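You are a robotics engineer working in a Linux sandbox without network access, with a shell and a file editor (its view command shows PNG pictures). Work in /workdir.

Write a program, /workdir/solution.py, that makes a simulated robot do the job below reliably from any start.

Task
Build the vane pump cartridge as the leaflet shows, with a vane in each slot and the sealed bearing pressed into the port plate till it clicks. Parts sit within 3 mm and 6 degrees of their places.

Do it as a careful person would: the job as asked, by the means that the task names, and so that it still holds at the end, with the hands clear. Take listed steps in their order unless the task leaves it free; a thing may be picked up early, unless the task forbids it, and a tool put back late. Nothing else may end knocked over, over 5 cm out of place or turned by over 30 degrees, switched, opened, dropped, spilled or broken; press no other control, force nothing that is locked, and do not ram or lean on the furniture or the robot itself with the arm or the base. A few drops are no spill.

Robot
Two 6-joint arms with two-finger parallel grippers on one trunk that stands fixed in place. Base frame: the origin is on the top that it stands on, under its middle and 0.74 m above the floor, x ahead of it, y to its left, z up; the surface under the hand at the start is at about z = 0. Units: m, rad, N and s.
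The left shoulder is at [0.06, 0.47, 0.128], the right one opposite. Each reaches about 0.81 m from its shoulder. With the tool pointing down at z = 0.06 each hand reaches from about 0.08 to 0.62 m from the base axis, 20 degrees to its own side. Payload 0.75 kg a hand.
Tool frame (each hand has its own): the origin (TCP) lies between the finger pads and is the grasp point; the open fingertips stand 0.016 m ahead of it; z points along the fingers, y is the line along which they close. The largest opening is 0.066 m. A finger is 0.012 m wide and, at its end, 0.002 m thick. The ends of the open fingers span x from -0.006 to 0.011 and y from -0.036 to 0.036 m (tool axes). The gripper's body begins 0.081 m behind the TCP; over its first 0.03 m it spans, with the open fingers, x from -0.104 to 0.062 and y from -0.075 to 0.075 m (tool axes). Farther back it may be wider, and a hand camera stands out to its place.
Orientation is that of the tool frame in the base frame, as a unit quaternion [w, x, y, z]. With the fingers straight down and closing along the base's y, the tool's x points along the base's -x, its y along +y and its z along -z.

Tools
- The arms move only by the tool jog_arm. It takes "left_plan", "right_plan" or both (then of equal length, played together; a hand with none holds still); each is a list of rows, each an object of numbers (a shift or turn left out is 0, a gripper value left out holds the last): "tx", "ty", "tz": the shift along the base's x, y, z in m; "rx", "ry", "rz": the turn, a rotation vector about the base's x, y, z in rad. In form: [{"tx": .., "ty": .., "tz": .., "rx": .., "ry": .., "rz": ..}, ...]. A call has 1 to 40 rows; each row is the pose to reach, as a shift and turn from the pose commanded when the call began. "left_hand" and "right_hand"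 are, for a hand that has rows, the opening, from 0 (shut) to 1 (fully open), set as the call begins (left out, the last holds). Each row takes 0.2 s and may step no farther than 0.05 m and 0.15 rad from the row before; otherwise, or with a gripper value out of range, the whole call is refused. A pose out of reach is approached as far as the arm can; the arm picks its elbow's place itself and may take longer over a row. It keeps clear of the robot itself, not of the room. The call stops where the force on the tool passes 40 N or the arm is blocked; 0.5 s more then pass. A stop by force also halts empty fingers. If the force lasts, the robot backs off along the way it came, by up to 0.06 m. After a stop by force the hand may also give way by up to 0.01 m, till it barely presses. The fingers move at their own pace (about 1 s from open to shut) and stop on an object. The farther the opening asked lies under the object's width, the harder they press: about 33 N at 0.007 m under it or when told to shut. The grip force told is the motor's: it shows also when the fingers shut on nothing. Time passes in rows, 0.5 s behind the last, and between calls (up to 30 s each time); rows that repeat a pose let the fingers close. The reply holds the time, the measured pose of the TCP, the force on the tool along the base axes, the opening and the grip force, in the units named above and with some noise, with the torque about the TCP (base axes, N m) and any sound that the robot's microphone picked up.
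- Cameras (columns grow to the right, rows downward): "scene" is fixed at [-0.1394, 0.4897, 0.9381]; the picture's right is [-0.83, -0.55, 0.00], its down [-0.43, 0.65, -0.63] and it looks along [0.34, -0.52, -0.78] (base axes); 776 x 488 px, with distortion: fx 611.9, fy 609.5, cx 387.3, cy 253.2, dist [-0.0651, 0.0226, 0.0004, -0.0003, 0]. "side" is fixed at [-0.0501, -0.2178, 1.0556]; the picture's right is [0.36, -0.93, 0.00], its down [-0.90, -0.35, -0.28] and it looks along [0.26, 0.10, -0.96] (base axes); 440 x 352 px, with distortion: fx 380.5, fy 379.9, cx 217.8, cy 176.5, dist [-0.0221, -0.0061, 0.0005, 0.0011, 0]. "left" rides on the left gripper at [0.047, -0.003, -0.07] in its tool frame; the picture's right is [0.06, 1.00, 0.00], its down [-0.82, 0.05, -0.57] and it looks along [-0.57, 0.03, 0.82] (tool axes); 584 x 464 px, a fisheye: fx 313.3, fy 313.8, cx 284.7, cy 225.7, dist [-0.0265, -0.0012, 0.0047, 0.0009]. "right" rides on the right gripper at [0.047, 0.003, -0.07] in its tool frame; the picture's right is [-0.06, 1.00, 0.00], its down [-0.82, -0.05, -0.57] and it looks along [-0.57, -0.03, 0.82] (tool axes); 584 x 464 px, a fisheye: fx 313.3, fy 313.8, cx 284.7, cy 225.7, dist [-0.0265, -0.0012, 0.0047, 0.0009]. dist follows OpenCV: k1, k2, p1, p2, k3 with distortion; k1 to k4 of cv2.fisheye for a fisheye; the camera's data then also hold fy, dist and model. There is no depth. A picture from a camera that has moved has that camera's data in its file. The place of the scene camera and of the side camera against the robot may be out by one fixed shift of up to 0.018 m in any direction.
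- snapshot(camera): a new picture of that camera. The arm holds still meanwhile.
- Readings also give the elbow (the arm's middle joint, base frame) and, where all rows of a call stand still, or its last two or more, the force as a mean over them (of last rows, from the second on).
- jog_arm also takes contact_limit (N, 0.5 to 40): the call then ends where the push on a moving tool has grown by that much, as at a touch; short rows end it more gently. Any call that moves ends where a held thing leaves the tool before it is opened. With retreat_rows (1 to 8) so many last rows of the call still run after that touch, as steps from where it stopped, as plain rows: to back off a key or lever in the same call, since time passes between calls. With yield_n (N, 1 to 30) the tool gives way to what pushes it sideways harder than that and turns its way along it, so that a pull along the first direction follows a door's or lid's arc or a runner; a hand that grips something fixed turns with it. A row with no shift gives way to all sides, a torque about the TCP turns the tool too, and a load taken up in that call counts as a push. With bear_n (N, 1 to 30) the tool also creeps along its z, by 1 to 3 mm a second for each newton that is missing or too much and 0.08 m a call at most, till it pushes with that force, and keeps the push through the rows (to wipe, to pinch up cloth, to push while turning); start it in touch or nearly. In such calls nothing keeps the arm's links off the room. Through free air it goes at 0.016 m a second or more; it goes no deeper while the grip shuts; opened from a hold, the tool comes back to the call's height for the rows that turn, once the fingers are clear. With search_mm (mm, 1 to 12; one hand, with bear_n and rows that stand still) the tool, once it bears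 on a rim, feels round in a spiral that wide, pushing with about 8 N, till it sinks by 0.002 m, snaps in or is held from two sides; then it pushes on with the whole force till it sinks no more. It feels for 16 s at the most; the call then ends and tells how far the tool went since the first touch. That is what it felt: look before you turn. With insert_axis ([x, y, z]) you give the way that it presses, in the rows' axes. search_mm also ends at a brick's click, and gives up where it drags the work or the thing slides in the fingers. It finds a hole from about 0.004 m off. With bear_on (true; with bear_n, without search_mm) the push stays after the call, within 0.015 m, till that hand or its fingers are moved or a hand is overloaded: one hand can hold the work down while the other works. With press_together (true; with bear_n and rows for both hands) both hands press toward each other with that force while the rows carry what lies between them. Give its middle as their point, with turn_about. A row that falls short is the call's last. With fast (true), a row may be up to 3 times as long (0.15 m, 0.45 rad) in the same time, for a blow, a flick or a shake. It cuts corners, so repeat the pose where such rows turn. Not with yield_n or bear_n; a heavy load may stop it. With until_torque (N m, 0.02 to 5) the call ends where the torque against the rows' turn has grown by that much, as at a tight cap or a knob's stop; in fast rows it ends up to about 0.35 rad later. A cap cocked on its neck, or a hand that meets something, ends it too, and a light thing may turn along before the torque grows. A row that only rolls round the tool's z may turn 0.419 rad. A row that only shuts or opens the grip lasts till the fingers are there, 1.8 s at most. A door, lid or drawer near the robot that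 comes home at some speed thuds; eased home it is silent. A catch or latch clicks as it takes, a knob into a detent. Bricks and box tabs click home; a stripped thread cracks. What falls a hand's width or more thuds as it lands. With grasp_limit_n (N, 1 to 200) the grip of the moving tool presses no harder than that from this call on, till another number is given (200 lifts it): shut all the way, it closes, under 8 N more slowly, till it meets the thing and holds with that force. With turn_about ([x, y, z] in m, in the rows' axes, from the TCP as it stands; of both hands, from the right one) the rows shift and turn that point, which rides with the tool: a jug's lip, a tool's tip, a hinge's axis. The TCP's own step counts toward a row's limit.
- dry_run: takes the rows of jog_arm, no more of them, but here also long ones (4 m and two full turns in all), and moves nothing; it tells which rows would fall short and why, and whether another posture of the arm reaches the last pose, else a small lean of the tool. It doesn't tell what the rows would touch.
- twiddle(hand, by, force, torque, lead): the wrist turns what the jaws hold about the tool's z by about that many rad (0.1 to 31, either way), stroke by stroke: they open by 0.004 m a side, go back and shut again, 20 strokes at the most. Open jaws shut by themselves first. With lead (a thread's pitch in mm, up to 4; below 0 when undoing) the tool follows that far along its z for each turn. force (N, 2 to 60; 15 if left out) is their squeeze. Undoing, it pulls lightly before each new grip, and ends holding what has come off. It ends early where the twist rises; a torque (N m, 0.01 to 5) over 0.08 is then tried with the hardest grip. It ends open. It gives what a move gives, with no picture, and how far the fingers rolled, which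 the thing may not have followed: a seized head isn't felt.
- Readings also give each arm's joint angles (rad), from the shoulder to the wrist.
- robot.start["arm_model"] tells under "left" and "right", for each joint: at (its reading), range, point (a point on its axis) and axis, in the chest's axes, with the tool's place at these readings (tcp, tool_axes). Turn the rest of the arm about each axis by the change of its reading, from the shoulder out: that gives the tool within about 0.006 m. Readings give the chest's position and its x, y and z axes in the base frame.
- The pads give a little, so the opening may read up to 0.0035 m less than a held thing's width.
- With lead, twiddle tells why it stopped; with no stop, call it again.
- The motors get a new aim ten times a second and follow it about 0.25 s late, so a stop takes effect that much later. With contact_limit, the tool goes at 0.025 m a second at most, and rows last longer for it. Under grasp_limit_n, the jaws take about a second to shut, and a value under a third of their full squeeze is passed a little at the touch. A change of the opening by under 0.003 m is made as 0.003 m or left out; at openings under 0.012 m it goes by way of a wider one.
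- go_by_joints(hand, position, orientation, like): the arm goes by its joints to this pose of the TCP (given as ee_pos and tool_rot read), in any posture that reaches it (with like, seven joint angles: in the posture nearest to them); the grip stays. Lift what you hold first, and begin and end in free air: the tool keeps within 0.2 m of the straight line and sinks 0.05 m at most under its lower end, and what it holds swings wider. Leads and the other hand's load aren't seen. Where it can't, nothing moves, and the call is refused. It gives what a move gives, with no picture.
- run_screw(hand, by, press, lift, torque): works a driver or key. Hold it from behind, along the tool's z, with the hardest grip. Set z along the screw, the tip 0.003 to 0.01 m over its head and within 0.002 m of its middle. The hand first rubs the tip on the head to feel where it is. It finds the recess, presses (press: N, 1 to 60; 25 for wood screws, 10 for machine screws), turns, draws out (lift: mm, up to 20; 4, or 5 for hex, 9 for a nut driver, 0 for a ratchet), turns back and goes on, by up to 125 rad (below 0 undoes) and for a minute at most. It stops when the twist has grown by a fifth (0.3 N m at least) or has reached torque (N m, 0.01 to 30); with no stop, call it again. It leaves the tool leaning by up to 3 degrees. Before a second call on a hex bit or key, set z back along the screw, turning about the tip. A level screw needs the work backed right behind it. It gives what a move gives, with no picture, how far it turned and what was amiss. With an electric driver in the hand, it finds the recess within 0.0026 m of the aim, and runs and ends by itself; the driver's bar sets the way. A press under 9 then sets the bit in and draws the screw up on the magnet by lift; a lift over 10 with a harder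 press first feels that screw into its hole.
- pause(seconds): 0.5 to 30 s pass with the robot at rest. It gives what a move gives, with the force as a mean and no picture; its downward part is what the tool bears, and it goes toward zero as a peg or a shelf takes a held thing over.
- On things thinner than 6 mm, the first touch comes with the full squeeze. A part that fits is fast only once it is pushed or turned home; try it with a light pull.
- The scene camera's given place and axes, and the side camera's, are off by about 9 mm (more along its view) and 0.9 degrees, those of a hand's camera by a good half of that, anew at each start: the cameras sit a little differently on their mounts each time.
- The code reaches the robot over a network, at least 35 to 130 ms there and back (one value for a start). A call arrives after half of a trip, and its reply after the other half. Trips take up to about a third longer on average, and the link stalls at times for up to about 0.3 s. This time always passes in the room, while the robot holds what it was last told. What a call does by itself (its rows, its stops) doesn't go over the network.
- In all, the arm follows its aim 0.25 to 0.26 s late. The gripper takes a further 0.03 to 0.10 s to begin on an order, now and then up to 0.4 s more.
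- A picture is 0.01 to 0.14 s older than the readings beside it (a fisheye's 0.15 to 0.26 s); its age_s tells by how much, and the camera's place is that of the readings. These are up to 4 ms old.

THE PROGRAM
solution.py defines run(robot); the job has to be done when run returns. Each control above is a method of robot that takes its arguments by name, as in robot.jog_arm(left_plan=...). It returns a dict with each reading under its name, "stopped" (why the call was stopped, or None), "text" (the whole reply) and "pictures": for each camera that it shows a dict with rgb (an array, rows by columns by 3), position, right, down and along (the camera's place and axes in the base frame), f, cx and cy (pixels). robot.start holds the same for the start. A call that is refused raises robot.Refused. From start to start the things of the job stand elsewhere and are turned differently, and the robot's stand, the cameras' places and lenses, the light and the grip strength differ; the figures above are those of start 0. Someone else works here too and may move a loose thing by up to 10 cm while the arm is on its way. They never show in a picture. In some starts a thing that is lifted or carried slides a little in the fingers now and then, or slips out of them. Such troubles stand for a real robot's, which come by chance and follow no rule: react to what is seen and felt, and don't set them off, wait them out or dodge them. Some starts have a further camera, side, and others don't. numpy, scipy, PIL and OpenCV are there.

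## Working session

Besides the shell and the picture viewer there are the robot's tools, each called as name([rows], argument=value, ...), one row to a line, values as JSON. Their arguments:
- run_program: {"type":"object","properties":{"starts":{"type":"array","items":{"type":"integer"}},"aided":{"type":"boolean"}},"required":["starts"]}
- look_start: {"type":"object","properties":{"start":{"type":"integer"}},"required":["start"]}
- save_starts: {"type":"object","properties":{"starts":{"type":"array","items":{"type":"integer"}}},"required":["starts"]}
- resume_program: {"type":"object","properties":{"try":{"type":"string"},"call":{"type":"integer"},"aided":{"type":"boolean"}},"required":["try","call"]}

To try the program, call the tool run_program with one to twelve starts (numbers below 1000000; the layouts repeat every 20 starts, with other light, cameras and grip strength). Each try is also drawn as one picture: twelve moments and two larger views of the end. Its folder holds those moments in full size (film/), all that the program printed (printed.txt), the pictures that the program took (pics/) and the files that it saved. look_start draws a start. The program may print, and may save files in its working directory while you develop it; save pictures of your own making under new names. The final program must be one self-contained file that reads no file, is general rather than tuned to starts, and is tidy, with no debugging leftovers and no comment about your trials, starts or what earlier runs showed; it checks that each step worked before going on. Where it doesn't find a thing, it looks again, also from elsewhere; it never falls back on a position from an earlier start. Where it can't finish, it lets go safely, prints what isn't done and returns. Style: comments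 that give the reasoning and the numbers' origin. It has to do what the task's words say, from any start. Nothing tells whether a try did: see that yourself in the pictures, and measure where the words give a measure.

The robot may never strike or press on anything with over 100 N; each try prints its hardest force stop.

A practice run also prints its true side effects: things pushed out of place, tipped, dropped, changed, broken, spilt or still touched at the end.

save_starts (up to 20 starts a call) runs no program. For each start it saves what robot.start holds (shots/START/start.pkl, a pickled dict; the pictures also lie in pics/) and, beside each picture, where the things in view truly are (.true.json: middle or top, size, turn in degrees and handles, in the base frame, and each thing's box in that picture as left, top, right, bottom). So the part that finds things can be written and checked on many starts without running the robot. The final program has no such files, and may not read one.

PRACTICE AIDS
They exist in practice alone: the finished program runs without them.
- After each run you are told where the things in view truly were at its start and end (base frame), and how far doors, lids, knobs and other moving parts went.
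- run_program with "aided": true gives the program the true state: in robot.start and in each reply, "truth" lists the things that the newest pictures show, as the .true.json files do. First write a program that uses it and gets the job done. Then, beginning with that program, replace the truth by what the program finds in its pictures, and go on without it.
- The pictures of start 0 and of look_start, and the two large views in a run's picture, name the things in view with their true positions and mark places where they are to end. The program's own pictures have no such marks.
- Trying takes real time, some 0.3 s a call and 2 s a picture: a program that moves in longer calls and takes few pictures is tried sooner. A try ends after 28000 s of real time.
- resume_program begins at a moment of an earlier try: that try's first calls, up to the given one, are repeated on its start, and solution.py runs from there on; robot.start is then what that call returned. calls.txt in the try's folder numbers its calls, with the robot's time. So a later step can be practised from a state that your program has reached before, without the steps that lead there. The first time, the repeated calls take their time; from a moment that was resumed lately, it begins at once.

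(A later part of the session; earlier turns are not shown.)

```bash
cd /workdir/dev; cat p1_geom.py p2_vision.py
```

```text
"""Builds the vane pump cartridge: cam ring, rotor, six vanes, port plate, bearing.

The fits have a few tenths of a millimetre of play, while the arms' readings are off by
millimetres and degrees.  So everything is measured with the hand cameras, by fitting
edge models of the parts to the pictures, and each part is steered relative to its seat.
"""
from collections import Counter
from itertools import chain, product

import cv2
import numpy as np
from scipy.optimize import least_squares
from scipy.spatial import ConvexHull
from scipy.spatial.transform import Rotation

MM = 1e-3
DEG = np.pi / 180
UNITS = np.repeat([MM, DEG], 3)        # of a shift and a turn
UP = np.array([0.0, 0.0, 1.0])


# --------------------------------------------------------------------------------------
# Rigid motions, as 4 x 4 matrices in metres
# --------------------------------------------------------------------------------------

def pose(turn=None, place=None):
    T = np.eye(4)
    if turn is not None:
        T[:3, :3] = turn
    if place is not None:
        T[:3, 3] = place
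    return T


def inverse(T):
    return pose(T[:3, :3].T, -T[:3, :3].T @ T[:3, 3])


def apply(T, points):
    return np.asarray(points) @ T[:3, :3].T + T[:3, 3]


def rot(vector):
    return cv2.Rodrigues(np.array(vector, float))[0]


def rotvec(T):
    return Rotation.from_matrix(T[:3, :3]).as_rotvec()


def shift(x=0.0, y=0.0, z=0.0):
    return pose(None, [x, y, z])


def spin(angle):
    return pose(rot([0, 0, angle]))


def pitch(angle):
    return pose(rot([0, angle, 0]))


def twist(x):
    """The pose with shift x[:3] and rotation vector x[3:]."""
    return pose(rot(x[3:6]), x[:3])


def untwist(T):
    return np.r_[T[:3, 3], rotvec(T)]


def yaw_of(T):
    return np.arctan2(T[1, 0], T[0, 0])


def tilt_of(T):
    return np.arccos(np.clip(T[2, 2], -1, 1))


def wrap(angle, period=2 * np.pi):
    return (angle + period / 2) % period - period / 2


def norm(v):
    return float(np.linalg.norm(v))


def rigid(T):
    """T without the skew that rounding leaves, which would grow as poses are chained."""
    u, _, vt = np.linalg.svd(T[:3, :3])
    return pose(u @ vt, T[:3, 3])


def levelled(T):
    """T set upright, if it is so within what a fit can tell."""
    return pose(spin(yaw_of(T))[:3, :3], T[:3, 3]) if tilt_of(T) < 5 * DEG else T


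def blend(A, B, t):
    """The pose a fraction t of the way from A to B."""
    return pose(rot(t * rotvec(B @ inverse(A))) @ A[:3, :3], A[:3, 3] + t * (B[:3, 3] - A[:3, 3]))


# --------------------------------------------------------------------------------------
# Edge models.  Sizes are in mm, as measured from close pictures of the parts from many
# sides.  A part's frame has its origin in the middle of its underside, z up.
# --------------------------------------------------------------------------------------

def arc(radius, z, n, at=(0, 0), span=(0, 360), radius_y=None):
    """n points and their tangents along a level circle or ellipse."""
    ry = radius if radius_y is None else radius_y
    a = (span[0] + (span[1] - span[0]) * (np.arange(n) + 0.5) / n) * DEG
    tangent = np.c_[-radius * np.sin(a), ry * np.cos(a), np.zeros(n)]
    return np.c_[at[0] + radius * np.cos(a), at[1] + ry * np.sin(a), np.full(n, z),
                 tangent / np.linalg.norm(tangent, axis=1)[:, None]]


def line(a, b, n):
    a, b = np.array(a, float), np.array(b, float)
    t = (np.arange(n)[:, None] + 0.5) / n
    return np.c_[a + t * (b - a), np.tile((b - a) / norm(b - a), (n, 1))]


def rectangle(a, b, z, na, nb, corner=0.0):
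    return np.vstack([line((corner - a, s * b, z), (a - corner, s * b, z), na) for s in (1, -1)]
                     + [line((s * a, corner - b, z), (s * a, b - corner, z), nb) for s in (1, -1)])


def moved(edges, T):
    return np.c_[apply(T, edges[:, :3] * MM) / MM, edges[:, 3:] @ T[:3, :3].T]


def repeated(edges, times):
    """The edges, repeated evenly round the z axis."""
    return np.vstack([moved(edges, spin(2 * np.pi * k / times)) for k in range(times)])


def ports(z):
    """The two kidney-shaped oil ports that both brass plates have."""
    ends = [line((22.3 * np.cos(a), 22.3 * np.sin(a), z), (28.9 * np.cos(a), 28.9 * np.sin(a), z), 3)
            for a in (-65.8 * DEG, -34.1 * DEG)]
    return repeated(np.vstack([arc(r, z, 6, span=(-65.8, -34.1)) for r in (22.3, 28.9)] + ends), 2)


def bore(angle):
    """The radius of the cam ring's oval bore, at that angle from the line of its holes."""
    return 1 / np.hypot(np.cos(angle) / 29.05, np.sin(angle) / 32.8)


def in_cylinder(P, radius, z0, z1, x=0.0):
    return ((P[..., 0] - x) ** 2 + P[..., 1] ** 2 < radius ** 2) & (P[..., 2] > z0) & (P[..., 2] < z1)


def in_box(P, a, b, z0, z1):
    return (abs(P[..., 0]) < a) & (abs(P[..., 1]) < b) & (P[..., 2] > z0) & (P[..., 2] < z1)


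class Model:
    """What can be seen of a thing.

    top: level edges seen from anywhere above, for searching.  more: further edges.
    posts: upright cylinders (radius, z0, z1, x, points), whose outline depends on the view.
    solid: tells which points are inside; a little undersize, so that no edge hides itself.
    period: the turn about z after which the thing looks the same (0: any).
    disc: whether it is round, seen from above.  rests: other ways in which it can lie.
    ledges: the heights of its faces on which a fallen part may come to lie.
    """

    def __init__(self, name, top, more=(), posts=(), solid=None, period=0.0, disc=False, rests=(), ledges=()):
        self.name, self.ledges = name, ledges
        self.top = np.vstack(top)
        self.edges = np.vstack([self.top, *more])
        self.posts, self.solid, self.period = posts, solid, period
        self.disc, self.rests = disc, [np.eye(4), *rests]
        self.low, self.high = self.edges[:, :3].min(0), self.edges[:, :3].max(0)
        self.middle = (self.low + self.high) / 2 * MM
        # Points all over the thing (m), to keep the hand away from.
        self.cloud = np.vstack([self.edges] + [arc(r, z, 10, at=(x, 0)) for r, z0, z1, x, _ in posts
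                                               for z in np.linspace(z0, z1 + 2, 9)])[:, :3] * MM

    def covers(self, P):
        """Whether points (mm) lie over or under the thing."""
        if self.disc:
            return np.hypot(P[..., 0], P[..., 1]) < self.high[0]
        return ((P[..., :2] > self.low[:2]) & (P[..., :2] < self.high[:2])).all(-1)

    def outline(self, eye):
        parts = [self.edges]
        for radius, z0, z1, x, n in self.posts:
            towards = np.arctan2(eye[1], eye[0] - x)
            aside = np.arccos(radius / max(np.hypot(eye[1], eye[0] - x), radius))
            for a in (towards - aside, towards + aside):
                foot = (x + radius * np.cos(a), radius * np.sin(a))
                parts.append(line((*foot, z0), (*foot, z1), n))
        return np.vstack(parts)


class Vane(Model):
    """A vane, with those lengths along x, y and z.  It is black, so only its outline shows: that
    of a block with edges chamfered by 1 mm."""

    def __init__(self, *size):
        half = np.array(size) / 2
        self.corners = np.array([signs * (half - 1 + face) + [0, 0, half[2]]
                                 for signs in product((1, -1), repeat=3) for face in np.eye(3)])
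        self.hull = ConvexHull(self.corners)
        super().__init__("vane", [rectangle(*half[:2], z, 5, 3) for z in (0, half[2], size[2])], period=np.pi,
                         solid=lambda P: in_box(P, *(half[:2] - 0.7), 0.7, size[2] - 0.7))

    def outline(self, eye):
        front = self.hull.equations @ [*eye, 1] > 0
        rim = [self.corners[np.delete(self.hull.simplices[facet], k)]
               for facet, k in zip(*np.nonzero(front[:, None] & ~front[self.hull.neighbors]))]
        return np.vstack([line(a, b, max(int(norm(b - a)), 5)) for a, b in rim if norm(b - a) > 2])


class Group:
    """Things that stand on one another, as one model in the frame of the first."""

    def __init__(self, things):
        self.members = [(t.model, inverse(things[0].T) @ t.T) for t in things]
        self.middle = things[0].model.middle

    def outline(self, eye):
        return np.vstack([moved(model.outline(apply(inverse(T), eye * MM) / MM), T) for model, T in self.members])

    def solid(self, P):
        return np.any([model.solid(apply(inverse(T), P * MM) / MM) for model, T in self.members], 0)


DECK = 46.0          # the face of the fixture's brass plate, over the bench
PIN_X, PIN_TOP = 35.5, 83.0
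RING_H = 24.0
STUB, ROTOR_FACE, SHAFT_TOP = 14.0, 38.0, 72.0
PLATE_H, BOSS_TOP, SEAT_FLOOR = 6.0, 19.0, 14.0
BEARING_H = 10.0
VANE_W, VANE_T, VANE_H = 14.0, 4.8, 24.0
RACK_FLOOR, RACK_PITCH = 4.0, 32.0


def fixture_solid(P):
    return (in_cylinder(P, 41.6, 0, DECK - 0.6) | in_cylinder(P, 43.6, 0, 35) | in_cylinder(P, 50.1, 0, 21.5)
            | in_box(P, 69.5, 69.5, 0, 9.7) | in_cylinder(abs(P), 2.7, 0, PIN_TOP - 2, PIN_X)
            | in_cylinder(abs(P) - [58.7, 58.7, 0], 6, 0, 17))


def ring_solid(P):
    return in_cylinder(P, 41.5, 0.3, RING_H - 0.4) & ((P[..., 0] / 29.4) ** 2 + (P[..., 1] / 33.2) ** 2 > 1)


def rotor_solid(P):
    return in_cylinder(P, 26.3, STUB + 0.3, ROTOR_FACE - 0.3) | in_cylinder(P, 5.6, 0.5, SHAFT_TOP - 1)


def plate_solid(P):
    return (in_cylinder(P, 41.6, 0.3, PLATE_H - 0.3)
            | in_cylinder(P, 17.3, 1, BOSS_TOP - 0.4) & ~in_cylinder(P, 15.4, SEAT_FLOOR - 0.4, BOSS_TOP + 1))


FIXTURE = Model(
    "fixture",
    top=[arc(42, DECK - 0.3, 110), arc(6.4, DECK - 1, 16), ports(DECK), rectangle(69.9, 69.9, 10.05, 36, 36, 3),
         repeated(arc(8.45, 10.45, 12, at=(58.75, 58.75)), 4)],
    more=[arc(50.6, 21.9, 70), arc(42, 38.15, 60), rectangle(70, 70, -0.5, 30, 30, 3)],
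    posts=[(3, DECK + 1, PIN_TOP - 3, s * PIN_X, 14) for s in (1, -1)],
    solid=fixture_solid, period=np.pi, ledges=(10, DECK, PIN_TOP))
RING = Model(
    "cam ring",
    top=[arc(42, RING_H, 110), arc(29.05, RING_H, 90, radius_y=32.8), repeated(arc(3.55, RING_H, 14, at=(PIN_X, 0)), 2)],
    posts=[(42, 2, RING_H - 2, 0, 8)], solid=ring_solid, period=np.pi, disc=True, ledges=(RING_H,))
ROTOR = Model(
    "rotor",
    top=[repeated(np.vstack([arc(27, ROTOR_FACE, 10, span=(8, 52)), line((12.5, -2, ROTOR_FACE), (12.5, 2, ROTOR_FACE), 2)]
                            + [line((13.5, y, ROTOR_FACE), (25.8, y, ROTOR_FACE), 7) for y in (3.05, -3.05)]), 6)],
    more=[repeated(np.vstack([arc(27, STUB + 1, 6, span=(8, 52))]
                             + [line((26.8, y, STUB + 2), (26.8, y, ROTOR_FACE - 1), 6) for y in (2.65, -2.65)]), 6)],
    posts=[(27, STUB + 2, ROTOR_FACE - 1, 0, 8), (5.9, ROTOR_FACE + 1, SHAFT_TOP - 2, 0, 18)],
    solid=rotor_solid, period=np.pi / 3, disc=True,
    rests=[shift(z=2.8 * MM) @ pitch(33 * DEG)])           # tipped off its stub, onto its rim
PLATE = Model(
    "port plate",
    top=[arc(42, PLATE_H, 110), repeated(arc(3.35, PLATE_H, 14, at=(PIN_X - 0.3, 0)), 2), ports(PLATE_H),
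         arc(18, BOSS_TOP - 0.7, 44), arc(15.2, BOSS_TOP, 30), arc(6.6, SEAT_FLOOR - 0.3, 16)],
    more=[arc(42, 0.7, 70)], solid=plate_solid, period=np.pi, disc=True, ledges=(PLATE_H,))
BEARING = Model(
    "bearing",
    top=[arc(14, BEARING_H - 1, 36), arc(11.9, BEARING_H, 44), arc(8.5, BEARING_H, 36), arc(6.15, BEARING_H, 24)],
    more=[arc(14, 0.3, 30)], posts=[(14, 1, BEARING_H - 1, 0, 5)],
    solid=lambda P: in_cylinder(P, 13.6, 0.3, BEARING_H - 1.1) | in_cylinder(P, 12, 0.3, BEARING_H - 0.3), disc=True)
RACK = Model(
    "vane rack",
    top=[rectangle(99.7, 19.9, 12, 80, 16)], more=[rectangle(99.7, 19.9, 0, 40, 8)],
    solid=lambda P: in_box(P, 99.3, 19.5, 0.3, 11.7), period=np.pi, ledges=(12,))
BLOCK = Model(
    "rotor block",
    top=[rectangle(35, 35, 16, 24, 24), arc(6.5, 16, 16)], more=[rectangle(35, 35, 0, 16, 16)],
    solid=lambda P: in_box(P, 34.6, 34.6, 0.3, 15.7), period=np.pi / 2, ledges=(16,))
VANE = Vane(VANE_W, VANE_T, VANE_H)
# A fallen vane lies on its face or on its edge; turned by UPRIGHT, it stands again.
FALLEN = [Vane(VANE_H, VANE_W, VANE_T), Vane(VANE_H, VANE_T, VANE_W)]
UPRIGHT = {model: shift(z=VANE_H / 2 * MM) @ pitch(-90 * DEG) @ shift(*-model.middle) for model in FALLEN}
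# The leaflet's frame is in the middle of its lower edge, x pointing to its back.
LEAFLET_SLOPE = np.array([186.0, 0, 265.0])
LEAFLET = Model("leaflet", [line(t * LEAFLET_SLOPE - [0, 210, 0], t * LEAFLET_SLOPE + [0, 210, 0], 30) for t in np.linspace(0, 1, 20)])
# The robot's own mast: its foot, its joint and its pole, which leans back.
MAST = Model("mast", [arc(54, z, 30) for z in (10, 25, 40)] + [arc(42, z, 24) for z in (55, 70, 85, 100)]
             + [arc(25, z, 16, at=(0.2 * (100 - z), 0)) for z in range(115, 400, 15)], disc=True)


def finger_model(width):
    """The outlines of the two fingers in the tool's frame, at that opening (mm)."""
    edges = []
    for s in (1, -1):
        h = 1.023 * width / 2           # touching the deck shows the readings to be that much small
        edges += [line((-3.0, s * (h + 0.15), 14), (-24.9, s * (h + 6.26), -46.4), 40),
                  line((8.2, s * (h + 3.25), 14), (14.15, s * (h + 16.14), -15.7), 30),
                  line((-1, s * (h - 0.12), 16), (6, s * (h - 0.12), 16), 8)]
    return Model("fingers", edges)


# --------------------------------------------------------------------------------------
# Pictures, and fitting the models to them
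# --------------------------------------------------------------------------------------

class View:
    """A picture with its lens and its colour gradients.

    T is the camera's pose in the base frame; free marks the pixels that no finger covers.
    """

    def __init__(self, picture):
        self.rgb = picture["rgb"]
        self.h, self.w = self.rgb.shape[:2]
        self.f = np.array([picture["f"], picture.get("fy", picture["f"])])
        self.c = np.array([picture["cx"], picture["cy"]])
        self.k = np.r_[picture.get("dist", ()), np.zeros(5)]
        self.fisheye = picture.get("model") == "fisheye"
        self.T = rigid(pose(np.c_[picture["right"], picture["down"], picture["along"]], picture["position"]))
        self.free = np.ones((self.h, self.w), bool)
        # Steel and bench are about equally bright, so two colour differences join the brightness.
        r, g, b = np.moveaxis(self.rgb.astype(np.float32), 2, 0)
        self.channels = cv2.GaussianBlur(np.dstack([(r + g + b) / 3, 1.2 * (g - r), 0.8 * (b - (r + g) / 2)]), (0, 0), 0.8)
        self.gx, self.gy = gradients(self.channels)
        self._field = self._plan = None

    def project(self, P):
        """Pixels of points given in the camera's frame."""
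        k = self.k
        if self.fisheye:
            r = np.hypot(P[..., 0], P[..., 1]) + 1e-12
            t = np.arctan2(r, P[..., 2])
            bent = t * (1 + t ** 2 * (k[0] + t ** 2 * (k[1] + t ** 2 * (k[2] + t ** 2 * k[3]))))
            return P[..., :2] * (bent / r)[..., None] * self.f + self.c
        xy = P[..., :2] / np.maximum(P[..., 2:], 1e-3)
        r2 = np.minimum((xy ** 2).sum(-1, keepdims=True), 2.0)
        return xy * (1 + r2 * (k[0] + r2 * k[1])) * self.f + self.c

    def ray(self, uv):
        """The direction of a pixel; the lens's few per cent of distortion do not matter here."""
        xy = (np.asarray(uv) - self.c) / self.f
        d = norm(xy) + 1e-12
        t = d if self.fisheye else np.arctan(d)
        return np.r_[xy / d * np.sin(t), np.cos(t)]

    def sees(self, uv):
        i = np.round(uv).astype(int)
        inside = (i[..., 0] > 4) & (i[..., 0] < self.w - 5) & (i[..., 1] > 4) & (i[..., 1] < self.h - 5)
        return inside & self.free[i[..., 1].clip(0, self.h - 1), i[..., 0].clip(0, self.w - 1)]

    def colours(self, T, points):
        """The colours at those of a thing's points (mm) that are in view."""
        uv = self.project(apply(inverse(self.T) @ T, np.asarray(points)[:, :3] * MM))
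        i = np.round(uv[self.sees(uv)]).astype(int)
        return self.rgb[i[:, 1], i[:, 0]].astype(float)

    def black(self):
        """The brightness under which a pixel counts as black.  A vane has at most 0.45 of the
        brightness of the bench, which fills most of a picture."""
        return 0.55 * np.median(self.channels[self.free, 0])

    def field(self):
        if self._field is None:
            self._field = cv2.GaussianBlur(edge_field(self.gx, self.gy, self.free), (0, 0), 1.5)
        return self._field

    def stand_at(self, T):
        self.T, self._plan = T, None

    def plan(self):
        if self._plan is None:
            self._plan = Plan(self)
        return self._plan

    def nearest_edges(self, uv, normal, reach):
        """Along each normal, the best edge within reach (px): its offset and a weight up to 1."""
        steps = np.arange(-reach - 1, reach + 1.01, 0.5)
        at = (uv[:, None] + steps[None, :, None] * normal[:, None]).astype(np.float32)
        gx, gy = (cv2.remap(g, at[..., 0], at[..., 1], cv2.INTER_CUBIC) for g in (self.gx, self.gy))
        nx, ny = normal[:, 0, None, None], normal[:, 1, None, None]
        across = np.linalg.norm(gx * nx + gy * ny, axis=2)
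        strength = np.maximum(across - np.linalg.norm(gy * nx - gx * ny, axis=2), 0)
        strength[:, 1:-1] *= (across[:, 1:-1] >= across[:, :-2]) & (across[:, 1:-1] > across[:, 2:])
        strength[:, [0, -1]] = 0
        # Grain gives gradients of 1 to 2 grey levels a pixel, a part's edge 4 and more.
        j = (strength / (strength + 4) * np.exp(-(steps / reach) ** 2)).argmax(1).clip(1, len(steps) - 2)
        i = np.arange(len(uv))
        before, peak, after = across[i, j - 1], across[i, j], across[i, j + 1]
        between = np.clip(0.5 * (before - after) / np.minimum(before - 2 * peak + after, -1e-6), -1, 1)
        return steps[j] + 0.5 * between, strength[i, j] ** 2 / (strength[i, j] ** 2 + 9)


def gradients(image):
    return cv2.Scharr(image, cv2.CV_32F, 1, 0) / 32, cv2.Scharr(image, cv2.CV_32F, 0, 1) / 32


def edge_field(gx, gy, valid):
    """Cosine and sine of twice the edge's direction, fading out for faint edges."""
    xx, yy, xy = (gx * gx).sum(2), (gy * gy).sum(2), (gx * gy).sum(2)
    return np.dstack([xx - yy, 2 * xy]) * (valid / (xx + yy + 12)).astype(np.float32)[..., None]


def visible_edges(view, model, T, others=()):
    """The model's edge points (m) that the view shows, with their pixels and normals there.

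    others: (model, pose) of further things that may stand in the way.
    """
    seen = inverse(view.T) @ T
    eye = inverse(seen)[:3, 3] / MM
    edges = model.outline(eye)
    uv = view.project(apply(seen, edges[:, :3] * MM))
    keep = view.sees(uv)
    edges, uv = edges[keep], uv[keep]
    sight = eye - edges[:, :3]
    sight /= np.linalg.norm(sight, axis=1)[:, None]
    trail = edges[:, None, :3] + sight[:, None] * np.arange(1.5, 90, 2.0)[None, :, None]
    keep = np.ones(len(edges), bool)
    for other, where in [(model, T), *others]:
        if other.solid:
            keep &= ~other.solid(apply(inverse(where) @ T, trail * MM) / MM).any(1)
    edges, uv = edges[keep], uv[keep]
    along = view.project(apply(seen, (edges[:, :3] + 0.1 * edges[:, 3:]) * MM)) - uv
    along /= np.linalg.norm(along, axis=1)[:, None] + 1e-12
    return edges[:, :3] * MM, uv, np.c_[along[:, 1], -along[:, 0]]


class Fit:
    """A pose measured in a view.  score: the share of the visible edge points that lie on an
    edge of the picture; count: their number; information: the pose's inverse covariance."""

    def __init__(self, view, T, score=0.0, count=0, information=None):
        self.view, self.seen = view, inverse(view.T) @ T
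        self.score, self.count, self.information = score, count, information

    @property
    def T(self):
        return self.view.T @ self.seen


def fit(view, model, T, spread, others=(), reach=6, prior=None):
    """Moves the model from T till its edges lie on the picture's.

    spread: how far (3 shifts in mm, 3 turns in degrees; the model's axes) it may lie from
    prior, or else from T.  The search narrows from reach pixels to 1.5.
    """
    prior = T if prior is None else prior
    pull = np.diag(1 / (np.asarray(spread) * np.repeat([MM, DEG], 3)) ** 2)
    to_camera = inverse(view.T)
    for r in [r for r in (14, 10, 8, 6, 4, 3, 2) if r <= reach] + [1.5, 1.5]:
        P, uv, normal = visible_edges(view, model, T, others)
        if len(P) < 12:
            return Fit(view, T)
        offset, weight = view.nearest_edges(uv, normal, r)
        target = (uv * normal).sum(1) + offset
        for _ in range(3):
            nudged = np.array([apply(to_camera @ T @ N, P) for N in NUDGES])
            errors = (view.project(nudged) * normal).sum(2) - target
            error, slope = errors[0], (errors[1:] - errors[0]).T / 1e-5
            w = weight / (1 + (error / (0.35 * r)) ** 2)
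            # Neighbouring points err alike, so each counts as good to a pixel only, or worse
            # while the search is still wide.
            information = slope.T @ (slope * w[:, None]) / (r / 1.5)
            drift = untwist(inverse(prior) @ T)
            T = T @ twist(-np.linalg.solve(information + pull, slope.T @ (w * error) / (r / 1.5) + pull @ drift))
    return Fit(view, T, float((weight * (abs(error) < 1.2)).mean()), len(P), information)


NUDGES = [np.eye(4)] + [twist(1e-5 * e) for e in np.eye(6)]


def slide(view, model, T, reach, others=()):
    """Slides the model's outline over the picture by up to reach pixels, to where it fits best."""
    _, uv, normal = visible_edges(view, model, T, others)
    if len(uv) < 12:
        return Fit(view, T)
    low = np.floor(uv.min(0)).astype(int)
    cell = np.round(uv).astype(int) - low
    stencil = np.zeros((cell[:, 1].max() + 1, cell[:, 0].max() + 1, 2), np.float32)
    np.add.at(stencil, (cell[:, 1], cell[:, 0]), np.c_[normal[:, 0] ** 2 - normal[:, 1] ** 2, 2 * normal.prod(1)])
    field = cv2.copyMakeBorder(view.field(), reach, reach, reach, reach, cv2.BORDER_CONSTANT)
    window = field[low[1]:low[1] + stencil.shape[0] + 2 * reach, low[0]:low[0] + stencil.shape[1] + 2 * reach]
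    _, best, _, at = cv2.minMaxLoc(cv2.matchTemplate(window, stencil, cv2.TM_CCORR))
    middle = uv.mean(0)
    swing = pose(rot(np.cross(view.ray(middle), view.ray(middle + at - reach))))
    moved = apply(view.T @ swing @ inverse(view.T) @ T, model.middle) - apply(T, model.middle)
    return Fit(view, pose(None, moved) @ T, best / len(uv), len(uv))


def fit_best(view, model, guesses, spread, reach, others=(), keep=3):
    """Slides each guess into place, fits the most promising ones and returns the best fit."""
    slid = sorted(((slide(view, model, T, reach, others), T) for T in guesses), key=lambda s: -s[0].score)
    fits = [fit(view, model, s.T, spread, others, prior=T) for s, T in slid[:keep]]
    return max(fits, key=lambda f: f.score)


def turned(T, period, step):
    """T at turns about its z, step degrees apart, over one period."""
    return [T @ spin(a) for a in np.arange(0, max(period, 1e-6) - 1e-9, step * DEG)]


class Plan:
    """A picture redrawn as a plan of the bench at any height, to search for things on."""
    CELL = 1.5 * MM

    def __init__(self, view):
        # Farther off than the camera is high, things are too foreshortened to search for.
        eye = view.T[:3, 3]
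        middle, half = eye[:2] + 0.5 * eye[2] * view.T[:2, 2], eye[2]
        self.x, self.y = np.meshgrid(*(np.arange(c - half, c + half, self.CELL, dtype=np.float32) for c in middle))
        self.view, self.levels = view, {}

    def level(self, z):
        if z not in self.levels:
            view = self.view
            P = apply(inverse(view.T), np.dstack([self.x, self.y, np.full_like(self.x, z * MM)]))
            uv = view.project(P).astype(np.float32)
            valid = cv2.erode((view.sees(uv) & (P[..., 2] > 0)).astype(np.uint8), np.ones((3, 3), np.uint8))
            image = cv2.GaussianBlur(cv2.remap(view.channels, uv[..., 0], uv[..., 1], cv2.INTER_LINEAR), (0, 0), 0.6)
            self.levels[z] = cv2.GaussianBlur(edge_field(*gradients(image), valid), (0, 0), 0.9)
        return self.levels[z]

    def match(self, edges):
        """How well level edges (mm) fit when centred on each cell."""
        half = int(np.hypot(edges[:, 0], edges[:, 1]).max() * MM / self.CELL) + 2
        heights = np.round(edges[:, 2] / 6) * 6
        score = np.zeros(self.x.shape, np.float32)
        for height in np.unique(heights):
            some = edges[heights == height]
            cell = np.round(some[:, :2] * MM / self.CELL).astype(int) + half
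            stencil = np.zeros((2 * half + 1, 2 * half + 1, 2), np.float32)
            np.add.at(stencil, (cell[:, 1], cell[:, 0]), np.c_[some[:, 4] ** 2 - some[:, 3] ** 2, -2 * some[:, 3] * some[:, 4]])
            field = cv2.copyMakeBorder(self.level(height), *[half] * 4, cv2.BORDER_CONSTANT)
            score += cv2.matchTemplate(field, stencil, cv2.TM_CCORR)
        return score / len(edges)

    def under(self, model, T):
        """The cells that a thing covers."""
        return model.covers(apply(inverse(T), np.dstack([self.x, self.y, np.zeros_like(self.x)])) / MM)

    def search(self, model, rest, cells):
        """The two likeliest (score, pose) of the model lying as in pose rest on one of the cells."""
        edges = repeated(model.top, 17) if model.disc else model.top
        if model.disc:
            yaws = [0.0] if tilt_of(rest) < DEG else np.arange(0, 360, 30) * DEG
        else:
            yaws = np.arange(0, np.pi, 6 / norm(model.high[:2]))            # its corners move by 6 mm a step
        scores = np.array([self.match(moved(edges, spin(yaw) @ rest)) for yaw in yaws])
        best = np.where(cells, scores.max(0), np.float32(-1))
        found = []
        for _ in range(2):
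            i, j = np.unravel_index(best.argmax(), best.shape)
            found.append((best[i, j], shift(self.x[i, j], self.y[i, j]) @ spin(yaws[scores[:, i, j].argmax()]) @ rest))
            cv2.circle(best, (int(j), int(i)), 16, -1.0, -1)
        return found
```

```bash
cd /workdir/dev; cat p3_arm.py p4_survey.py
```

```text
# --------------------------------------------------------------------------------------
# The arms
# --------------------------------------------------------------------------------------

# Link sizes and joint ranges as robot.start["arm_model"] gives them.
UPPER_ARM, ELBOW_OFFSET, FOREARM, HAND = 0.3, 0.05955, 0.3, 0.1998
FULL_REACH = np.hypot(UPPER_ARM, ELBOW_OFFSET) + FOREARM
JOINT_LOW = np.array([-3.054, -1.815, 0.035, -3.054, -1.833, -3.054])
JOINT_HIGH = np.array([3.054, 1.222, 3.107, 3.054, 2.199, 3.054])
# A joint's reading falls short of its command by the sag under the arm's weight and by half
# its friction band; both measured by coming to one pose from either side (degrees, a joint;
# SAG and BAND_GROWTH per N m).
SAG = np.array([0, 0.155, 0.19, 0, 0, 0]) * DEG
BAND = np.array([0.19, 0.21, 0.21, 0.16, 0.08, 0.32]) * DEG
BAND_GROWTH = np.array([0, 0.063, 0.063, 0, 0, 0]) * DEG
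MAX_OPENING = 66.0
TIP = np.array([2.6, 0, 16]) * MM                 # the middle of the fingers' ends, in the tool's frame
PADS = shift(*TIP - [0, 0, 7 * MM])               # the middle of what they grip with
DOWN = pose(np.diag([-1.0, 1.0, -1.0]))           # fingers down, the camera looking along +x


class Setback(Exception):
    """A step went wrong in a way that starting it afresh may mend."""


class Unfinished(Exception):
    """The job can't be finished."""


def turn_y(a):
    c, s = np.cos(a), np.sin(a)
    return np.array([[c, 0, s], [0, 1, 0], [-s, 0, c]])


def turn_z(a):
    c, s = np.cos(a), np.sin(a)
    return np.array([[c, -s, 0], [s, c, 0], [0, 0, 1]])


def off_the_mast(T, distance=0.2):
    """T moved out to that distance from the mast; at 0.2 m the hand can turn freely."""
    return shift(*(T[:2, 3] * max(min(distance, 0.2) / norm(T[:2, 3]) - 1, 0))) @ T


class Arm:
    """One arm with its gripper and camera.  Poses are true ones, as far as calibrated."""

    def __init__(self, robot, side):
        self.robot, self.side = robot, side
        self.sense = 1 if side == "right" else -1          # the left arm's upright axes are mirrored
        self.shoulder = np.array([0.06, -0.47 * self.sense, 0.128])
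        self.reply = robot.start
        self.aim = self.read_pose()                        # the pose last commanded
        self.errors = np.zeros(16)                         # see joint_errors and tool_at
        self.mount = inverse(self.aim) @ View(robot.start["pictures"][side]).T
        self.heard = ""
        self.wanted = self.q                               # the joint readings last asked for
        self.heading = np.zeros(6)                         # the way each joint last turned, -1 to 1
        self.lead, self.landings = np.zeros(6), 0          # what landing here has shown the command to lack

    # ---- kinematics

    def links(self, q):
        """Joint places, joint axes and the tool's pose at joint angles q."""
        base = turn_z(self.sense * q[0])
        fore = base @ turn_y(q[1] + q[2])
        rolled = fore @ turn_z(self.sense * q[3])
        hand = rolled @ turn_y(q[4])
        elbow = self.shoulder + base @ turn_y(q[1]) @ [ELBOW_OFFSET, 0, UPPER_ARM]
        wrist = elbow + FOREARM * fore[:, 2]
        axes = [self.sense * UP, base[:, 1], base[:, 1], self.sense * fore[:, 2], rolled[:, 1], self.sense * hand[:, 2]]
        return (np.array([self.shoulder, self.shoulder, elbow, wrist, wrist, wrist]), np.array(axes),
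                pose(hand @ turn_z(self.sense * q[5]), wrist + HAND * hand[:, 2]))

    def forward(self, q):
        return self.links(q)[2]

    def stretch(self, T):
        return norm(T[:3, 3] - HAND * T[:3, 2] - self.shoulder)

    def backward(self, T):
        """The joint angles for a tool pose, elbow up; out of reach, those that come nearest."""
        wrist = T[:3, 3] - HAND * T[:3, 2] - self.shoulder
        upper, d = FULL_REACH - FOREARM, min(norm(wrist), FULL_REACH - 0.002)
        bend = np.arccos((d * d - upper ** 2 - FOREARM ** 2) / (2 * upper * FOREARM))
        kink = np.arctan2(ELBOW_OFFSET, UPPER_ARM)
        lift = (np.arctan2(np.hypot(*wrist[:2]), wrist[2]) - kink
                - np.arctan2(FOREARM * np.sin(bend), upper + FOREARM * np.cos(bend)))
        swing = np.arctan2(wrist[1], wrist[0])
        R = (turn_z(swing) @ turn_y(lift + bend + kink)).T @ T[:3, :3]
        return np.array([self.sense * swing, lift, bend + kink, self.sense * np.arctan2(R[1, 2], R[0, 2]),
                         np.arccos(np.clip(R[2, 2], -1, 1)), self.sense * np.arctan2(R[2, 1], -R[2, 0])])

    def weight_torques(self, q):
        """Guessed at 0.8 kg a link; the factors fitted to these torques make up for the guess."""
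        places, axes, tool = self.links(q)
        middles = [(places[1] + places[2]) / 2, (places[2] + places[3]) / 2, (places[3] + tool[:3, 3]) / 2]
        torques = np.zeros(6)
        for j, first in ((1, 0), (2, 1), (3, 2), (4, 2)):
            lever = sum(middles[first:]) - (3 - first) * places[j]
            torques[j] = 0.8 * 9.81 * (lever[0] * axes[j, 1] - lever[1] * axes[j, 0])
        return torques

    def joint_errors(self, q, errors):
        """True minus read joint angles: an offset each, and four joints' give under the weight."""
        return errors[:6] + np.r_[0, errors[6:10], 0] * self.weight_torques(q)

    def tool_at(self, q, errors=None):
        errors = self.errors if errors is None else errors
        return self.forward(q + self.joint_errors(q, errors)) @ twist(errors[10:])

    def joints_for(self, T):
        """The readings at which the tool is truly at T."""
        q = self.backward(T @ inverse(twist(self.errors[10:])))
        return q - self.joint_errors(q - self.joint_errors(q, self.errors), self.errors)

    def reaches(self, T):
        """Whether T is in reach, with room for corrections and away from a straight wrist."""
        if self.stretch(T) > FULL_REACH - 0.008:
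            return False
        q = self.joints_for(T)
        return bool(np.all(q > JOINT_LOW + 0.1) and np.all(q < JOINT_HIGH - 0.1) and q[4] > 0.35 and q[2] > 0.5)

    def pulled_in(self, T):
        """T, or if it is out of reach the nearest pose at its height that is not."""
        wrist = T[:3, 3] - HAND * T[:3, 2] - self.shoulder
        keep = np.sqrt(max((FULL_REACH - 0.014) ** 2 - wrist[2] ** 2, 0.01)) / norm(wrist[:2])
        return shift(*(min(keep - 1, 0) * wrist[:2])) @ T

    # ---- readings

    def receive(self, reply):
        self.reply = reply
        self.heard += str(reply.get("heard", ""))

    def read_pose(self):
        w, x, y, z = self.reply[self.side + "_tool_rot"]
        return pose(Rotation.from_quat([x, y, z, w]).as_matrix(), self.reply[self.side + "_ee_pos"])

    @property
    def q(self):
        return self.backward(self.read_pose())

    @property
    def tool(self):
        return self.tool_at(self.q)

    @property
    def opening(self):
        return self.reply[self.side + "_grip_width"] / MM

    # ---- moving

    def take_command(self):
        """Commands the present pose outright, as rows only count from the last command."""
        self.aim = self.read_pose()
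        try:
            self.receive(self.robot.go_by_joints(
                hand=self.side, position=self.reply[self.side + "_ee_pos"],
                orientation=self.reply[self.side + "_tool_rot"], like=self.reply[self.side + "_joint angles"]))
        except self.robot.Refused:
            pass                        # the command is then the pose that was reached, to some millimetres
        self.wanted = self.q

    def call(self, aims, **options):
        """One jog_arm through the given commanded poses; tells why, if it ended early."""
        rows = [dict(zip(("tx", "ty", "tz", "rx", "ry", "rz"),
                         map(float, np.r_[T[:3, 3] - self.aim[:3, 3], rotvec(T @ inverse(self.aim))]))) for T in aims]
        try:
            self.receive(self.robot.jog_arm(**{self.side + "_plan": rows}, **options))
        except self.robot.Refused as refusal:
            raise Setback(refusal) from None
        self.aim = aims[-1]
        stopped = self.reply["stopped"] or next((key for key in self.reply if "out of reach" in key), None)
        if stopped:
            self.take_command()
        return stopped

    def command_for(self, q):
        """The pose to command so that the joints come to read q."""
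        self.heading = np.clip(self.heading + (q - self.wanted) / (0.15 * DEG), -1, 1)
        self.wanted = q
        torques = self.weight_torques(q)
        return self.forward(q - SAG * torques + (BAND + BAND_GROWTH * abs(torques)) * self.heading + self.lead)

    def follow(self, path, hold=1):
        """Goes through the joint readings in path, one a row."""
        aims = [self.aim]
        for q in path:
            a, b = aims[-1], self.command_for(q)
            n = int(max(norm(b[:3, 3] - a[:3, 3]) / 0.048, norm(rotvec(b @ inverse(a))) / 0.145)) + 1
            aims += [blend(a, b, (k + 1) / n) for k in range(n)]
        aims = aims[1:] + aims[-1:] * hold
        while aims:
            # A row's turn is counted from the call's start and has to stay under half a turn.
            n = next((k for k, T in enumerate(aims[:40]) if norm(rotvec(T @ inverse(self.aim))) > 2.9), 40)
            stopped = self.call(aims[:n])
            if stopped:
                raise Setback(stopped)
            aims = aims[n:]

    @property
    def target(self):
        return self.tool_at(self.wanted)

    def swing(self, a, b, step):
        """Joint readings from pose a to b, starting and ending gently, clear of the mast.  The
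        hand turns about the upright, so what it holds stays level, and that way round in which
        the last joint has room."""
        qa, qb = self.joints_for(a), self.joints_for(b)
        yaws = [np.arctan2(-T[0, 1], T[1, 1]) for T in (a, b)]
        turn = self.sense * ((qb - qa)[0] - (qb - qa)[5])
        turn += wrap(yaws[1] - yaws[0] - turn)
        leans = [spin(-yaw) @ T for yaw, T in zip(yaws, (a, b))]
        n = int(1.5 * max(norm(b[:3, 3] - a[:3, 3]) / step, abs(qb - qa).max() / min(0.16, 6 * step))) + 1
        path = []
        for t in np.arange(1, n) / n:
            t = t * t * (3 - 2 * t)
            T = spin(yaws[0] + t * turn) @ blend(*leans, t)
            T[:3, 3] = a[:3, 3] + t * (b[:3, 3] - a[:3, 3])
            q = self.joints_for(self.pulled_in(off_the_mast(T, min(norm(a[:2, 3]), norm(b[:2, 3])))))
            even = qa[5] + t * (qb[5] - qa[5])
            path.append(np.r_[q[:5], np.clip(even + wrap(q[5] - even), -2.98, 2.98)])
        return path + [qb]

    def move(self, *goals, step=0.04, hold=2):
        """Goes through the goals at up to step metres a row."""
        poses = [self.target, *goals]
        self.lead, self.landings = np.zeros(6), 0
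        self.follow([q for a, b in zip(poses, poses[1:]) if norm(untwist(inverse(a) @ b)) > 1e-4
                     for q in self.swing(a, b, step)] or [self.wanted], hold)

    def travel(self, goal, height, step=0.04):
        """Goes to goal with the fingertips at that height or more on the way."""
        ends = [shift(z=max(height - apply(T, TIP)[2], 0)) @ T for T in (self.target, goal)]
        ends = [T if self.reaches(T) else self.pulled_in(T) for T in ends]
        self.move(ends[0], off_the_mast(ends[0]), off_the_mast(ends[1]), ends[1], goal, step=step)

    def straight(self, a, b):
        """Joint readings from a to b in even rows of about 4 mm: the arm follows these
        smoothly, while it ignores much shorter ones or jumps at them."""
        n = max(round(norm(b[:3, 3] - a[:3, 3]) / 0.004), 1)
        return [self.joints_for(blend(a, b, (k + 1) / n)) for k in range(n)]

    def glide(self, dz, hold=1):
        """Goes straight up by dz (mm), or down."""
        self.follow(self.straight(self.target, shift(z=dz * MM) @ self.target), hold)

    def lag(self):
        """How far (mm) the hand is above where it is wanted."""
        return (self.tool - self.target)[2, 3] / MM

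    def sink(self, depth, give=8):
        """Goes down by depth (mm), or till it is held up by give (mm).  The arm pushes with
        about 2 N for each millimetre that it is held up."""
        free = self.lag()
        while depth > 1 and self.lag() - free < give:
            step = min(depth if depth < 11 else 8, give + 3 - max(self.lag() - free, 0))
            depth -= step
            self.glide(-step)
            log('  sink %.1f lag %.1f' % (step, self.lag() - free), (self.tool - self.target)[:2, 3] / MM, self.reply[self.side + '_force'])

    def feel(self):
        """Feels round for the hole that the held part has just missed, and follows it down."""
        self.call([self.aim] * 2, bear_n=5, search_mm=4, insert_axis=[0, 0, -1])

    def rise(self, height):
        """Takes the push off, and goes up by height (mm) from where the hand is."""
        goal = shift(z=(height + max(self.lag(), 0)) * MM) @ self.target
        try:
            self.follow(self.straight(self.target, goal), hold=0)
        except Setback:             # coming off a thing that was pressed counts as losing it
            self.follow(self.straight(self.target, goal), hold=0)

    def land(self, T, rise):
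        """Comes down on T from rise (mm) above it.

        Friction makes small corrections hit or miss, but the same approach ends about 0.5 mm
        from the same place.  So each correction is a new landing, the joints that rest on the way
        down coming from one side each time.
        """
        top, here = shift(z=rise * MM) @ T, self.target
        up = shift(z=max(top[2, 3] - here[2, 3], 0)) @ here
        q = self.joints_for(top)
        hook = [q - t * np.array([1.0, 0, 0, 0.6, 0, 1.5]) * DEG for t in (1, 1, 0.5, 0, 0)]
        path = self.swing(here, up, 0.015) if up[2, 3] > here[2, 3] else []
        if norm(untwist(inverse(up) @ top) / UNITS) > 6:
            path += self.swing(up, top, 0.02)
        self.follow(path + hook + self.straight(top, T), hold=2)
        # The lead is the mean of what the landings lacked; more than 1.5 degrees is no matter
        # of load or friction, but of something in the way.
        self.landings += 1
        self.lead = np.clip(self.lead + (self.wanted - self.q) / (self.landings + 0.2), -1.5 * DEG, 1.5 * DEG)

    def grip(self, opening, rows=6):
        """Sets the opening (mm), the arm holding still."""
        self.call([self.aim] * rows, **{self.side + "_hand": float(np.clip(opening / MAX_OPENING, 0, 1))})

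    # ---- looking

    def facing(self, point, yaw, lean, distance, angle=21 * DEG):
        """The tool pose from which the camera sees the point at that distance, and at that
        angle from the tool's axis.  At 21 degrees the picture is clearest of the fingers."""
        R = (spin(yaw) @ pitch(lean) @ DOWN)[:3, :3]
        return pose(R, point - R @ (distance * np.array([-np.sin(angle), 0, np.cos(angle)]) + self.mount[:3, 3]))

    def look(self):
        """A picture from the hand's camera, with the fingers masked."""
        view = View(self.robot.snapshot(camera=self.side)["pictures"][self.side])
        view.q, view.opening = self.q, self.opening
        view.arm, view.T = self, self.tool @ self.mount
        view.free = self.unhidden(view)
        return view

    def unhidden(self, view):
        """False on the fingers, and outside the lens's circle."""
        hidden = np.zeros((view.h, view.w), np.uint8)
        for s in (1, -1):
            corners = (np.array(FINGER) + [0, 1.023 * view.opening / 2, 0]) * [1, s, 1] * MM
            for hull in (corners[:8], corners[4:]):
                between = np.concatenate([hull[:, None] * t + hull[None] * (1 - t) for t in (0.2, 0.5, 1)]).reshape(-1, 3)
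                uv = view.project(apply(inverse(self.mount), between))
                cv2.fillConvexPoly(hidden, cv2.convexHull(np.round(uv).astype(np.int32)), 1)
        v, u = np.ogrid[:view.h, :view.w]
        hidden[np.hypot(u - view.c[0], v - view.c[1]) > 322] = 1
        return cv2.dilate(hidden, cv2.getStructuringElement(cv2.MORPH_ELLIPSE, (7, 7))) == 0

    def find_mount(self):
        """Measures where the camera sits from the open fingers' outlines.  The given place is
        off by up to about 12 mm, the given direction by half a degree."""
        view = View(self.robot.snapshot(camera=self.side)["pictures"][self.side])
        view.T = self.mount
        fingers = finger_model(self.opening)
        guesses = [pose(None, d * MM * self.mount[:3, 2]) for d in range(-16, 17, 4)]
        found = fit_best(view, fingers, guesses, (6, 6, 6, 0.3, 0.3, 0.3), 45)
        if found.score > 0.6:
            self.mount = inverse(found.T) @ self.mount
        return found.score > 0.6


# A finger's corners (mm; x, y from its inner face at the tip, z): at the tip, at the foot of
# the knuckle, and at its root.
FINGER = [(-2.4, 0, 16), (7.7, 0, 16), (7.7, 2.2, 16), (-2.4, 2.2, 16),
          (-14, 3, -17), (14.3, 3, -17), (14.3, 16.7, -17), (-14, 16.7, -17),
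          (22, 3, -30), (24, 29, -26), (-34, 8, -70), (15, 4, -70), (15, 30, -70), (-34, 30, -70)]



# --------------------------------------------------------------------------------------
# Finding the things, and calibrating the arms on them
# --------------------------------------------------------------------------------------

# How far the entries of Arm.errors are expected to lie from zero: joint offsets, the give of
# four joints (per N m), and the tool's own place.
ERROR_SPREAD = np.r_[np.full(6, 2 * DEG), np.array([0.3, 0.3, 1, 1]) * DEG, np.full(3, 3 * MM), np.full(3, 0.5 * DEG)]


FAINT, SURE = 0.2, 0.55         # merits of a search: look-alikes reach 0.4, the things themselves 0.7 to 2


def guesses_round(model, T):
    """T and its turns about the model's axis that a search on the plan can't tell from it."""
    if model.disc:
        return turned(T, model.period, 7.5)
    return [T, T @ spin(np.pi / 2)] if model is FIXTURE else [T]


def agreed(views, model, T, others, slack):
    """Fits a guess in the nearest views that show much of it; the best fit comes first."""
    fits = []
    for view in sorted(views, key=lambda v: norm(v.T[:3, 3] - T[:3, 3])):
        P, _, _ = visible_edges(view, model, T, others)
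        if len(P) > 0.4 * len(model.outline(apply(inverse(T), view.T[:3, 3]) / MM)) and norm(view.T[:3, 3] - T[:3, 3]) < 0.55 and len(fits) < 4:
            fits.append(fit_roughly(view, model, [T] if fits else guesses_round(model, T), others, slack))
            T = fits[0].T
    return sorted(fits, key=lambda f: -f.score)


def fit_roughly(view, model, guesses, others, slack):
    """slack: 1 where the arm is calibrated (good to 8 mm and 2 degrees), 3 before that."""
    spread = slack * np.array([8, 8, 6, 2, 2, 3])
    found = fit_best(view, model, guesses, spread, round(5000 * slack * MM / norm(view.T[:3, 3] - guesses[0][:3, 3])), others)
    return fit(view, model, found.T, spread, others, reach=10) if slack > 1 else found


def black_patches(view, others):
    """Where the view has black patches of a vane's size: for each, a point on its line of sight
    and that line's direction.  The point is at the height of the face that the patch lies on."""
    black = ((view.channels[..., 0] < view.black()) & view.free).astype(np.float32)
    response = cv2.GaussianBlur(black, (0, 0), 3) - cv2.GaussianBlur(black, (0, 0), 9)
    eye, patches = view.T[:3, 3], []
    while response.max() > 0.2 and len(patches) < 12:
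        at = cv2.minMaxLoc(response)[3]
        cv2.circle(response, at, 14, 0, -1)
        ray = view.T[:3, :3] @ view.ray(at)
        if ray[2] > -0.55:                  # too far off, or beyond the bench
            continue
        ray /= -ray[2]
        # A vane's middle is about 7 mm over what it lies on.
        trail = eye + ray * (eye[2] - np.arange(90, 6, -1)[:, None] * MM)
        lands = np.any([model.solid(apply(inverse(T), trail - 7.5 * MM * UP) / MM) for model, T in others if model.solid], 0)
        middle = trail[lands.argmax() if lands.any() else -1]
        if all(norm(middle[:2] - T[:2, 3]) > {VANE: 0.012, MAST: 0.06}.get(model, 0) for model, T in others):
            patches.append((middle + 7 * MM * ray, ray))
    return patches


def likely_places(view, model, others, fallen):
    """Lists of (score, pose), one for each way in which the thing may lie: on the bench and, if
    it may have fallen, on the other things."""
    if isinstance(model, Vane):
        slid = [max((slide(view, model, T, 8) for T in turned(shift(*foot - model.middle[2] * (ray + UP)), np.pi, 15)),
                    key=lambda f: f.score) for foot, ray in black_patches(view, others)]
        return [[(f.score, f.T) for f in slid]]
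    plan = view.plan()
    covered = [plan.under(other, T) for other, T in others]
    free = np.ones(plan.x.shape, bool) & ~np.any(covered, 0)
    lists = [plan.search(model, rest, free) for rest in model.rests]
    if fallen:
        lists += [[place for (other, T), cells in zip(others, covered) if cells.any() for height in other.ledges
                   for place in plan.search(model, shift(z=T[2, 3] + height * MM) @ rest, cells)] for rest in model.rests]
    return lists


def merit_of(model, fits):
    """The sum of the scores over what chance gives, so that a look-alike that fits from one side
    only loses.  A hole may have a vane's outline, but is not as black."""
    merit = 0
    for f in fits:
        inside = f.view.colours(f.T, model.middle / MM + model.high * [[-0.5, 0, 0.2], [0, 0, 0.3], [0.5, 0, 0.2]])
        merit += f.score * (not isinstance(model, Vane) or np.all(inside.mean(1) < f.view.black())) - 0.4
    return merit


def search(views, model, others=(), slack=1, fallen=False, guesses=()):
    """The merit of the likeliest place of a thing, and its fits there, best first.  A merit
    under FAINT means that the thing isn't in the views."""
    places = list(guesses)
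    for lists in zip(*(likely_places(view, model, others, fallen) for view in views)):
        tried = []
        for _, T in sorted(sum(lists, []), key=lambda place: -place[0]):
            if len(tried) < 3 and all(norm(T[:3, 3] - t[:3, 3]) > 0.02 for t in tried):
                tried.append(T)
        places += tried
    rated = [(merit_of(model, fits), fits) for fits in (agreed(views, model, T, others, slack) for T in places)]
    for T, (merit, fits) in zip(places, rated): log('    %s merit %.2f' % (model.name, merit), T[:3, 3] / MM, fits and fits[0].T[:3, 3] / MM, ['%.2f' % f.score for f in fits])
    return max(rated, key=lambda r: r[0], default=(0, []))


def rack_places(rack):
    return [rack @ shift((k - 2.5) * RACK_PITCH * MM, 0, RACK_FLOOR * MM) @ spin(np.pi / 2) for k in range(6)]


def slot_is_filled(view, T):
    """Whether there is a vane at T in a view from straight above: an empty slot shows the brass
    plate under it, whose red is twice its blue, while a vane is grey."""
    colours = view.colours(T, list(product(np.linspace(-1.5, 4, 6), (-1.2, 0, 1.2), [VANE_H])))
    brassy = colours[:, 0] > 1.45 * colours[:, 2] + 3
    log('   slot', len(colours), 'brassy %.2f' % brassy.mean(), 'r/b %.2f' % np.median(colours[:, 0] / (colours[:, 2] + 1)), np.median(colours, 0))
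    return len(colours) > 12 and brassy.mean() < 0.25


def find_leaflet(views):
    """The leaflet's pose to about 12 mm: where it is brighter inside its outline than outside."""
    up = LEAFLET_SLOPE / norm(LEAFLET_SLOPE)
    rim = [(t * LEAFLET_SLOPE + [0, y, 0], up * (1 - 2 * t)) for t in (0, 1) for y in np.linspace(-190, 190, 6)]
    rim += [(t * LEAFLET_SLOPE + [0, 210 * s, 0], np.array([0, -s, 0])) for t in (0.1, 0.35, 0.6, 0.85) for s in (1, -1)]
    pairs = np.array([[point + s * 12 * inward for point, inward in rim] for s in (1, -1)]) * MM
    spots = np.stack(np.meshgrid(np.arange(0.35, 0.75, 0.012), np.arange(-0.5, 0.5, 0.012), 0), -1).reshape(-1, 3)
    yaws = np.arange(-30, 31, 3) * DEG
    score = np.zeros((len(yaws), len(spots)))
    for view in views:
        paper = cv2.morphologyEx(view.channels[..., 0], cv2.MORPH_CLOSE, np.ones((7, 7)))      # without the print
        for k, yaw in enumerate(yaws):
            P = apply(inverse(view.T), apply(spin(yaw), pairs)[:, :, None] + spots).astype(np.float32)
            uv = view.project(P).astype(np.float32)
            inner, outer = (cv2.remap(paper, at[..., 0], at[..., 1], cv2.INTER_NEAREST) + 1 for at in uv)
            score[k] += (np.clip(inner / outer - 1, -0.25, 0.25) * view.sees(uv).all(0)).sum(0)
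    k, j = np.unravel_index(score.argmax(), score.shape)
    log('leaflet', score.max(), spots[j], yaws[k] / DEG)
    return pose(None, spots[j]) @ spin(yaws[k])


def calibrate(arms, sightings):
    """Fits both arms' errors so that each thing stands flat on the bench, in one place for
    all views.  sightings: for each model, its fits."""
    terms = []
    for k, (model, fits) in enumerate(sightings.items()):
        for f in fits:
            R, p = f.seen[:3, :3], f.seen[:3, 3]
            apart = yaw_of(fits[0].T) - yaw_of(f.T)
            seen = f.seen @ spin(apart - wrap(apart, model.period))
            carry = np.block([[R, np.cross(p, R.T).T], [np.zeros((3, 3)), R]])
            # On top of the fit's own scatter: play in the joints, and 0.4 % of the distance.
            scatter = carry @ np.linalg.inv(f.information) @ carry.T + np.diag((UNITS * np.repeat([0.3, 0.12], 3)) ** 2)
            scatter[:3, :3] += np.outer(p, p) * 0.004 ** 2
            terms.append((k, f.view, seen, np.linalg.inv(np.linalg.cholesky(scatter))))
    views = {view for _, view, _, _ in terms}
    first = np.array([[*fits[0].T[:2, 3], yaw_of(fits[0].T)] for fits in sightings.values()])

    def unpack(x):
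        return dict(zip(arms, x[:32].reshape(2, 16) * ERROR_SPREAD)), first + x[32:].reshape(-1, 3) * 0.01

    def misfit(x):
        errors, places = unpack(x)
        cameras = {view: view.arm.tool_at(view.q, errors[view.arm]) @ view.arm.mount for view in views}
        things = [inverse(shift(*p[:2]) @ spin(p[2])) for p in places]
        return np.concatenate([x[:32]] + [W @ untwist(seen @ things[k] @ cameras[view]) for k, view, seen, W in terms])

    start = np.r_[np.concatenate([arm.errors / ERROR_SPREAD for arm in arms]), np.zeros(first.size)]
    solved = least_squares(misfit, start, loss="soft_l1", f_scale=2.0, max_nfev=15)
    errors, places = unpack(solved.x)
    log('calibrated', len(terms), 'rms %.2f' % np.sqrt(np.mean(solved.fun[32:] ** 2)), 'prior %.1f' % (solved.fun[:32] ** 2).sum())
    for arm in arms:
        arm.errors = errors[arm]
    return {model: shift(*p[:2]) @ spin(p[2]) for model, p in zip(sightings, places)}
```

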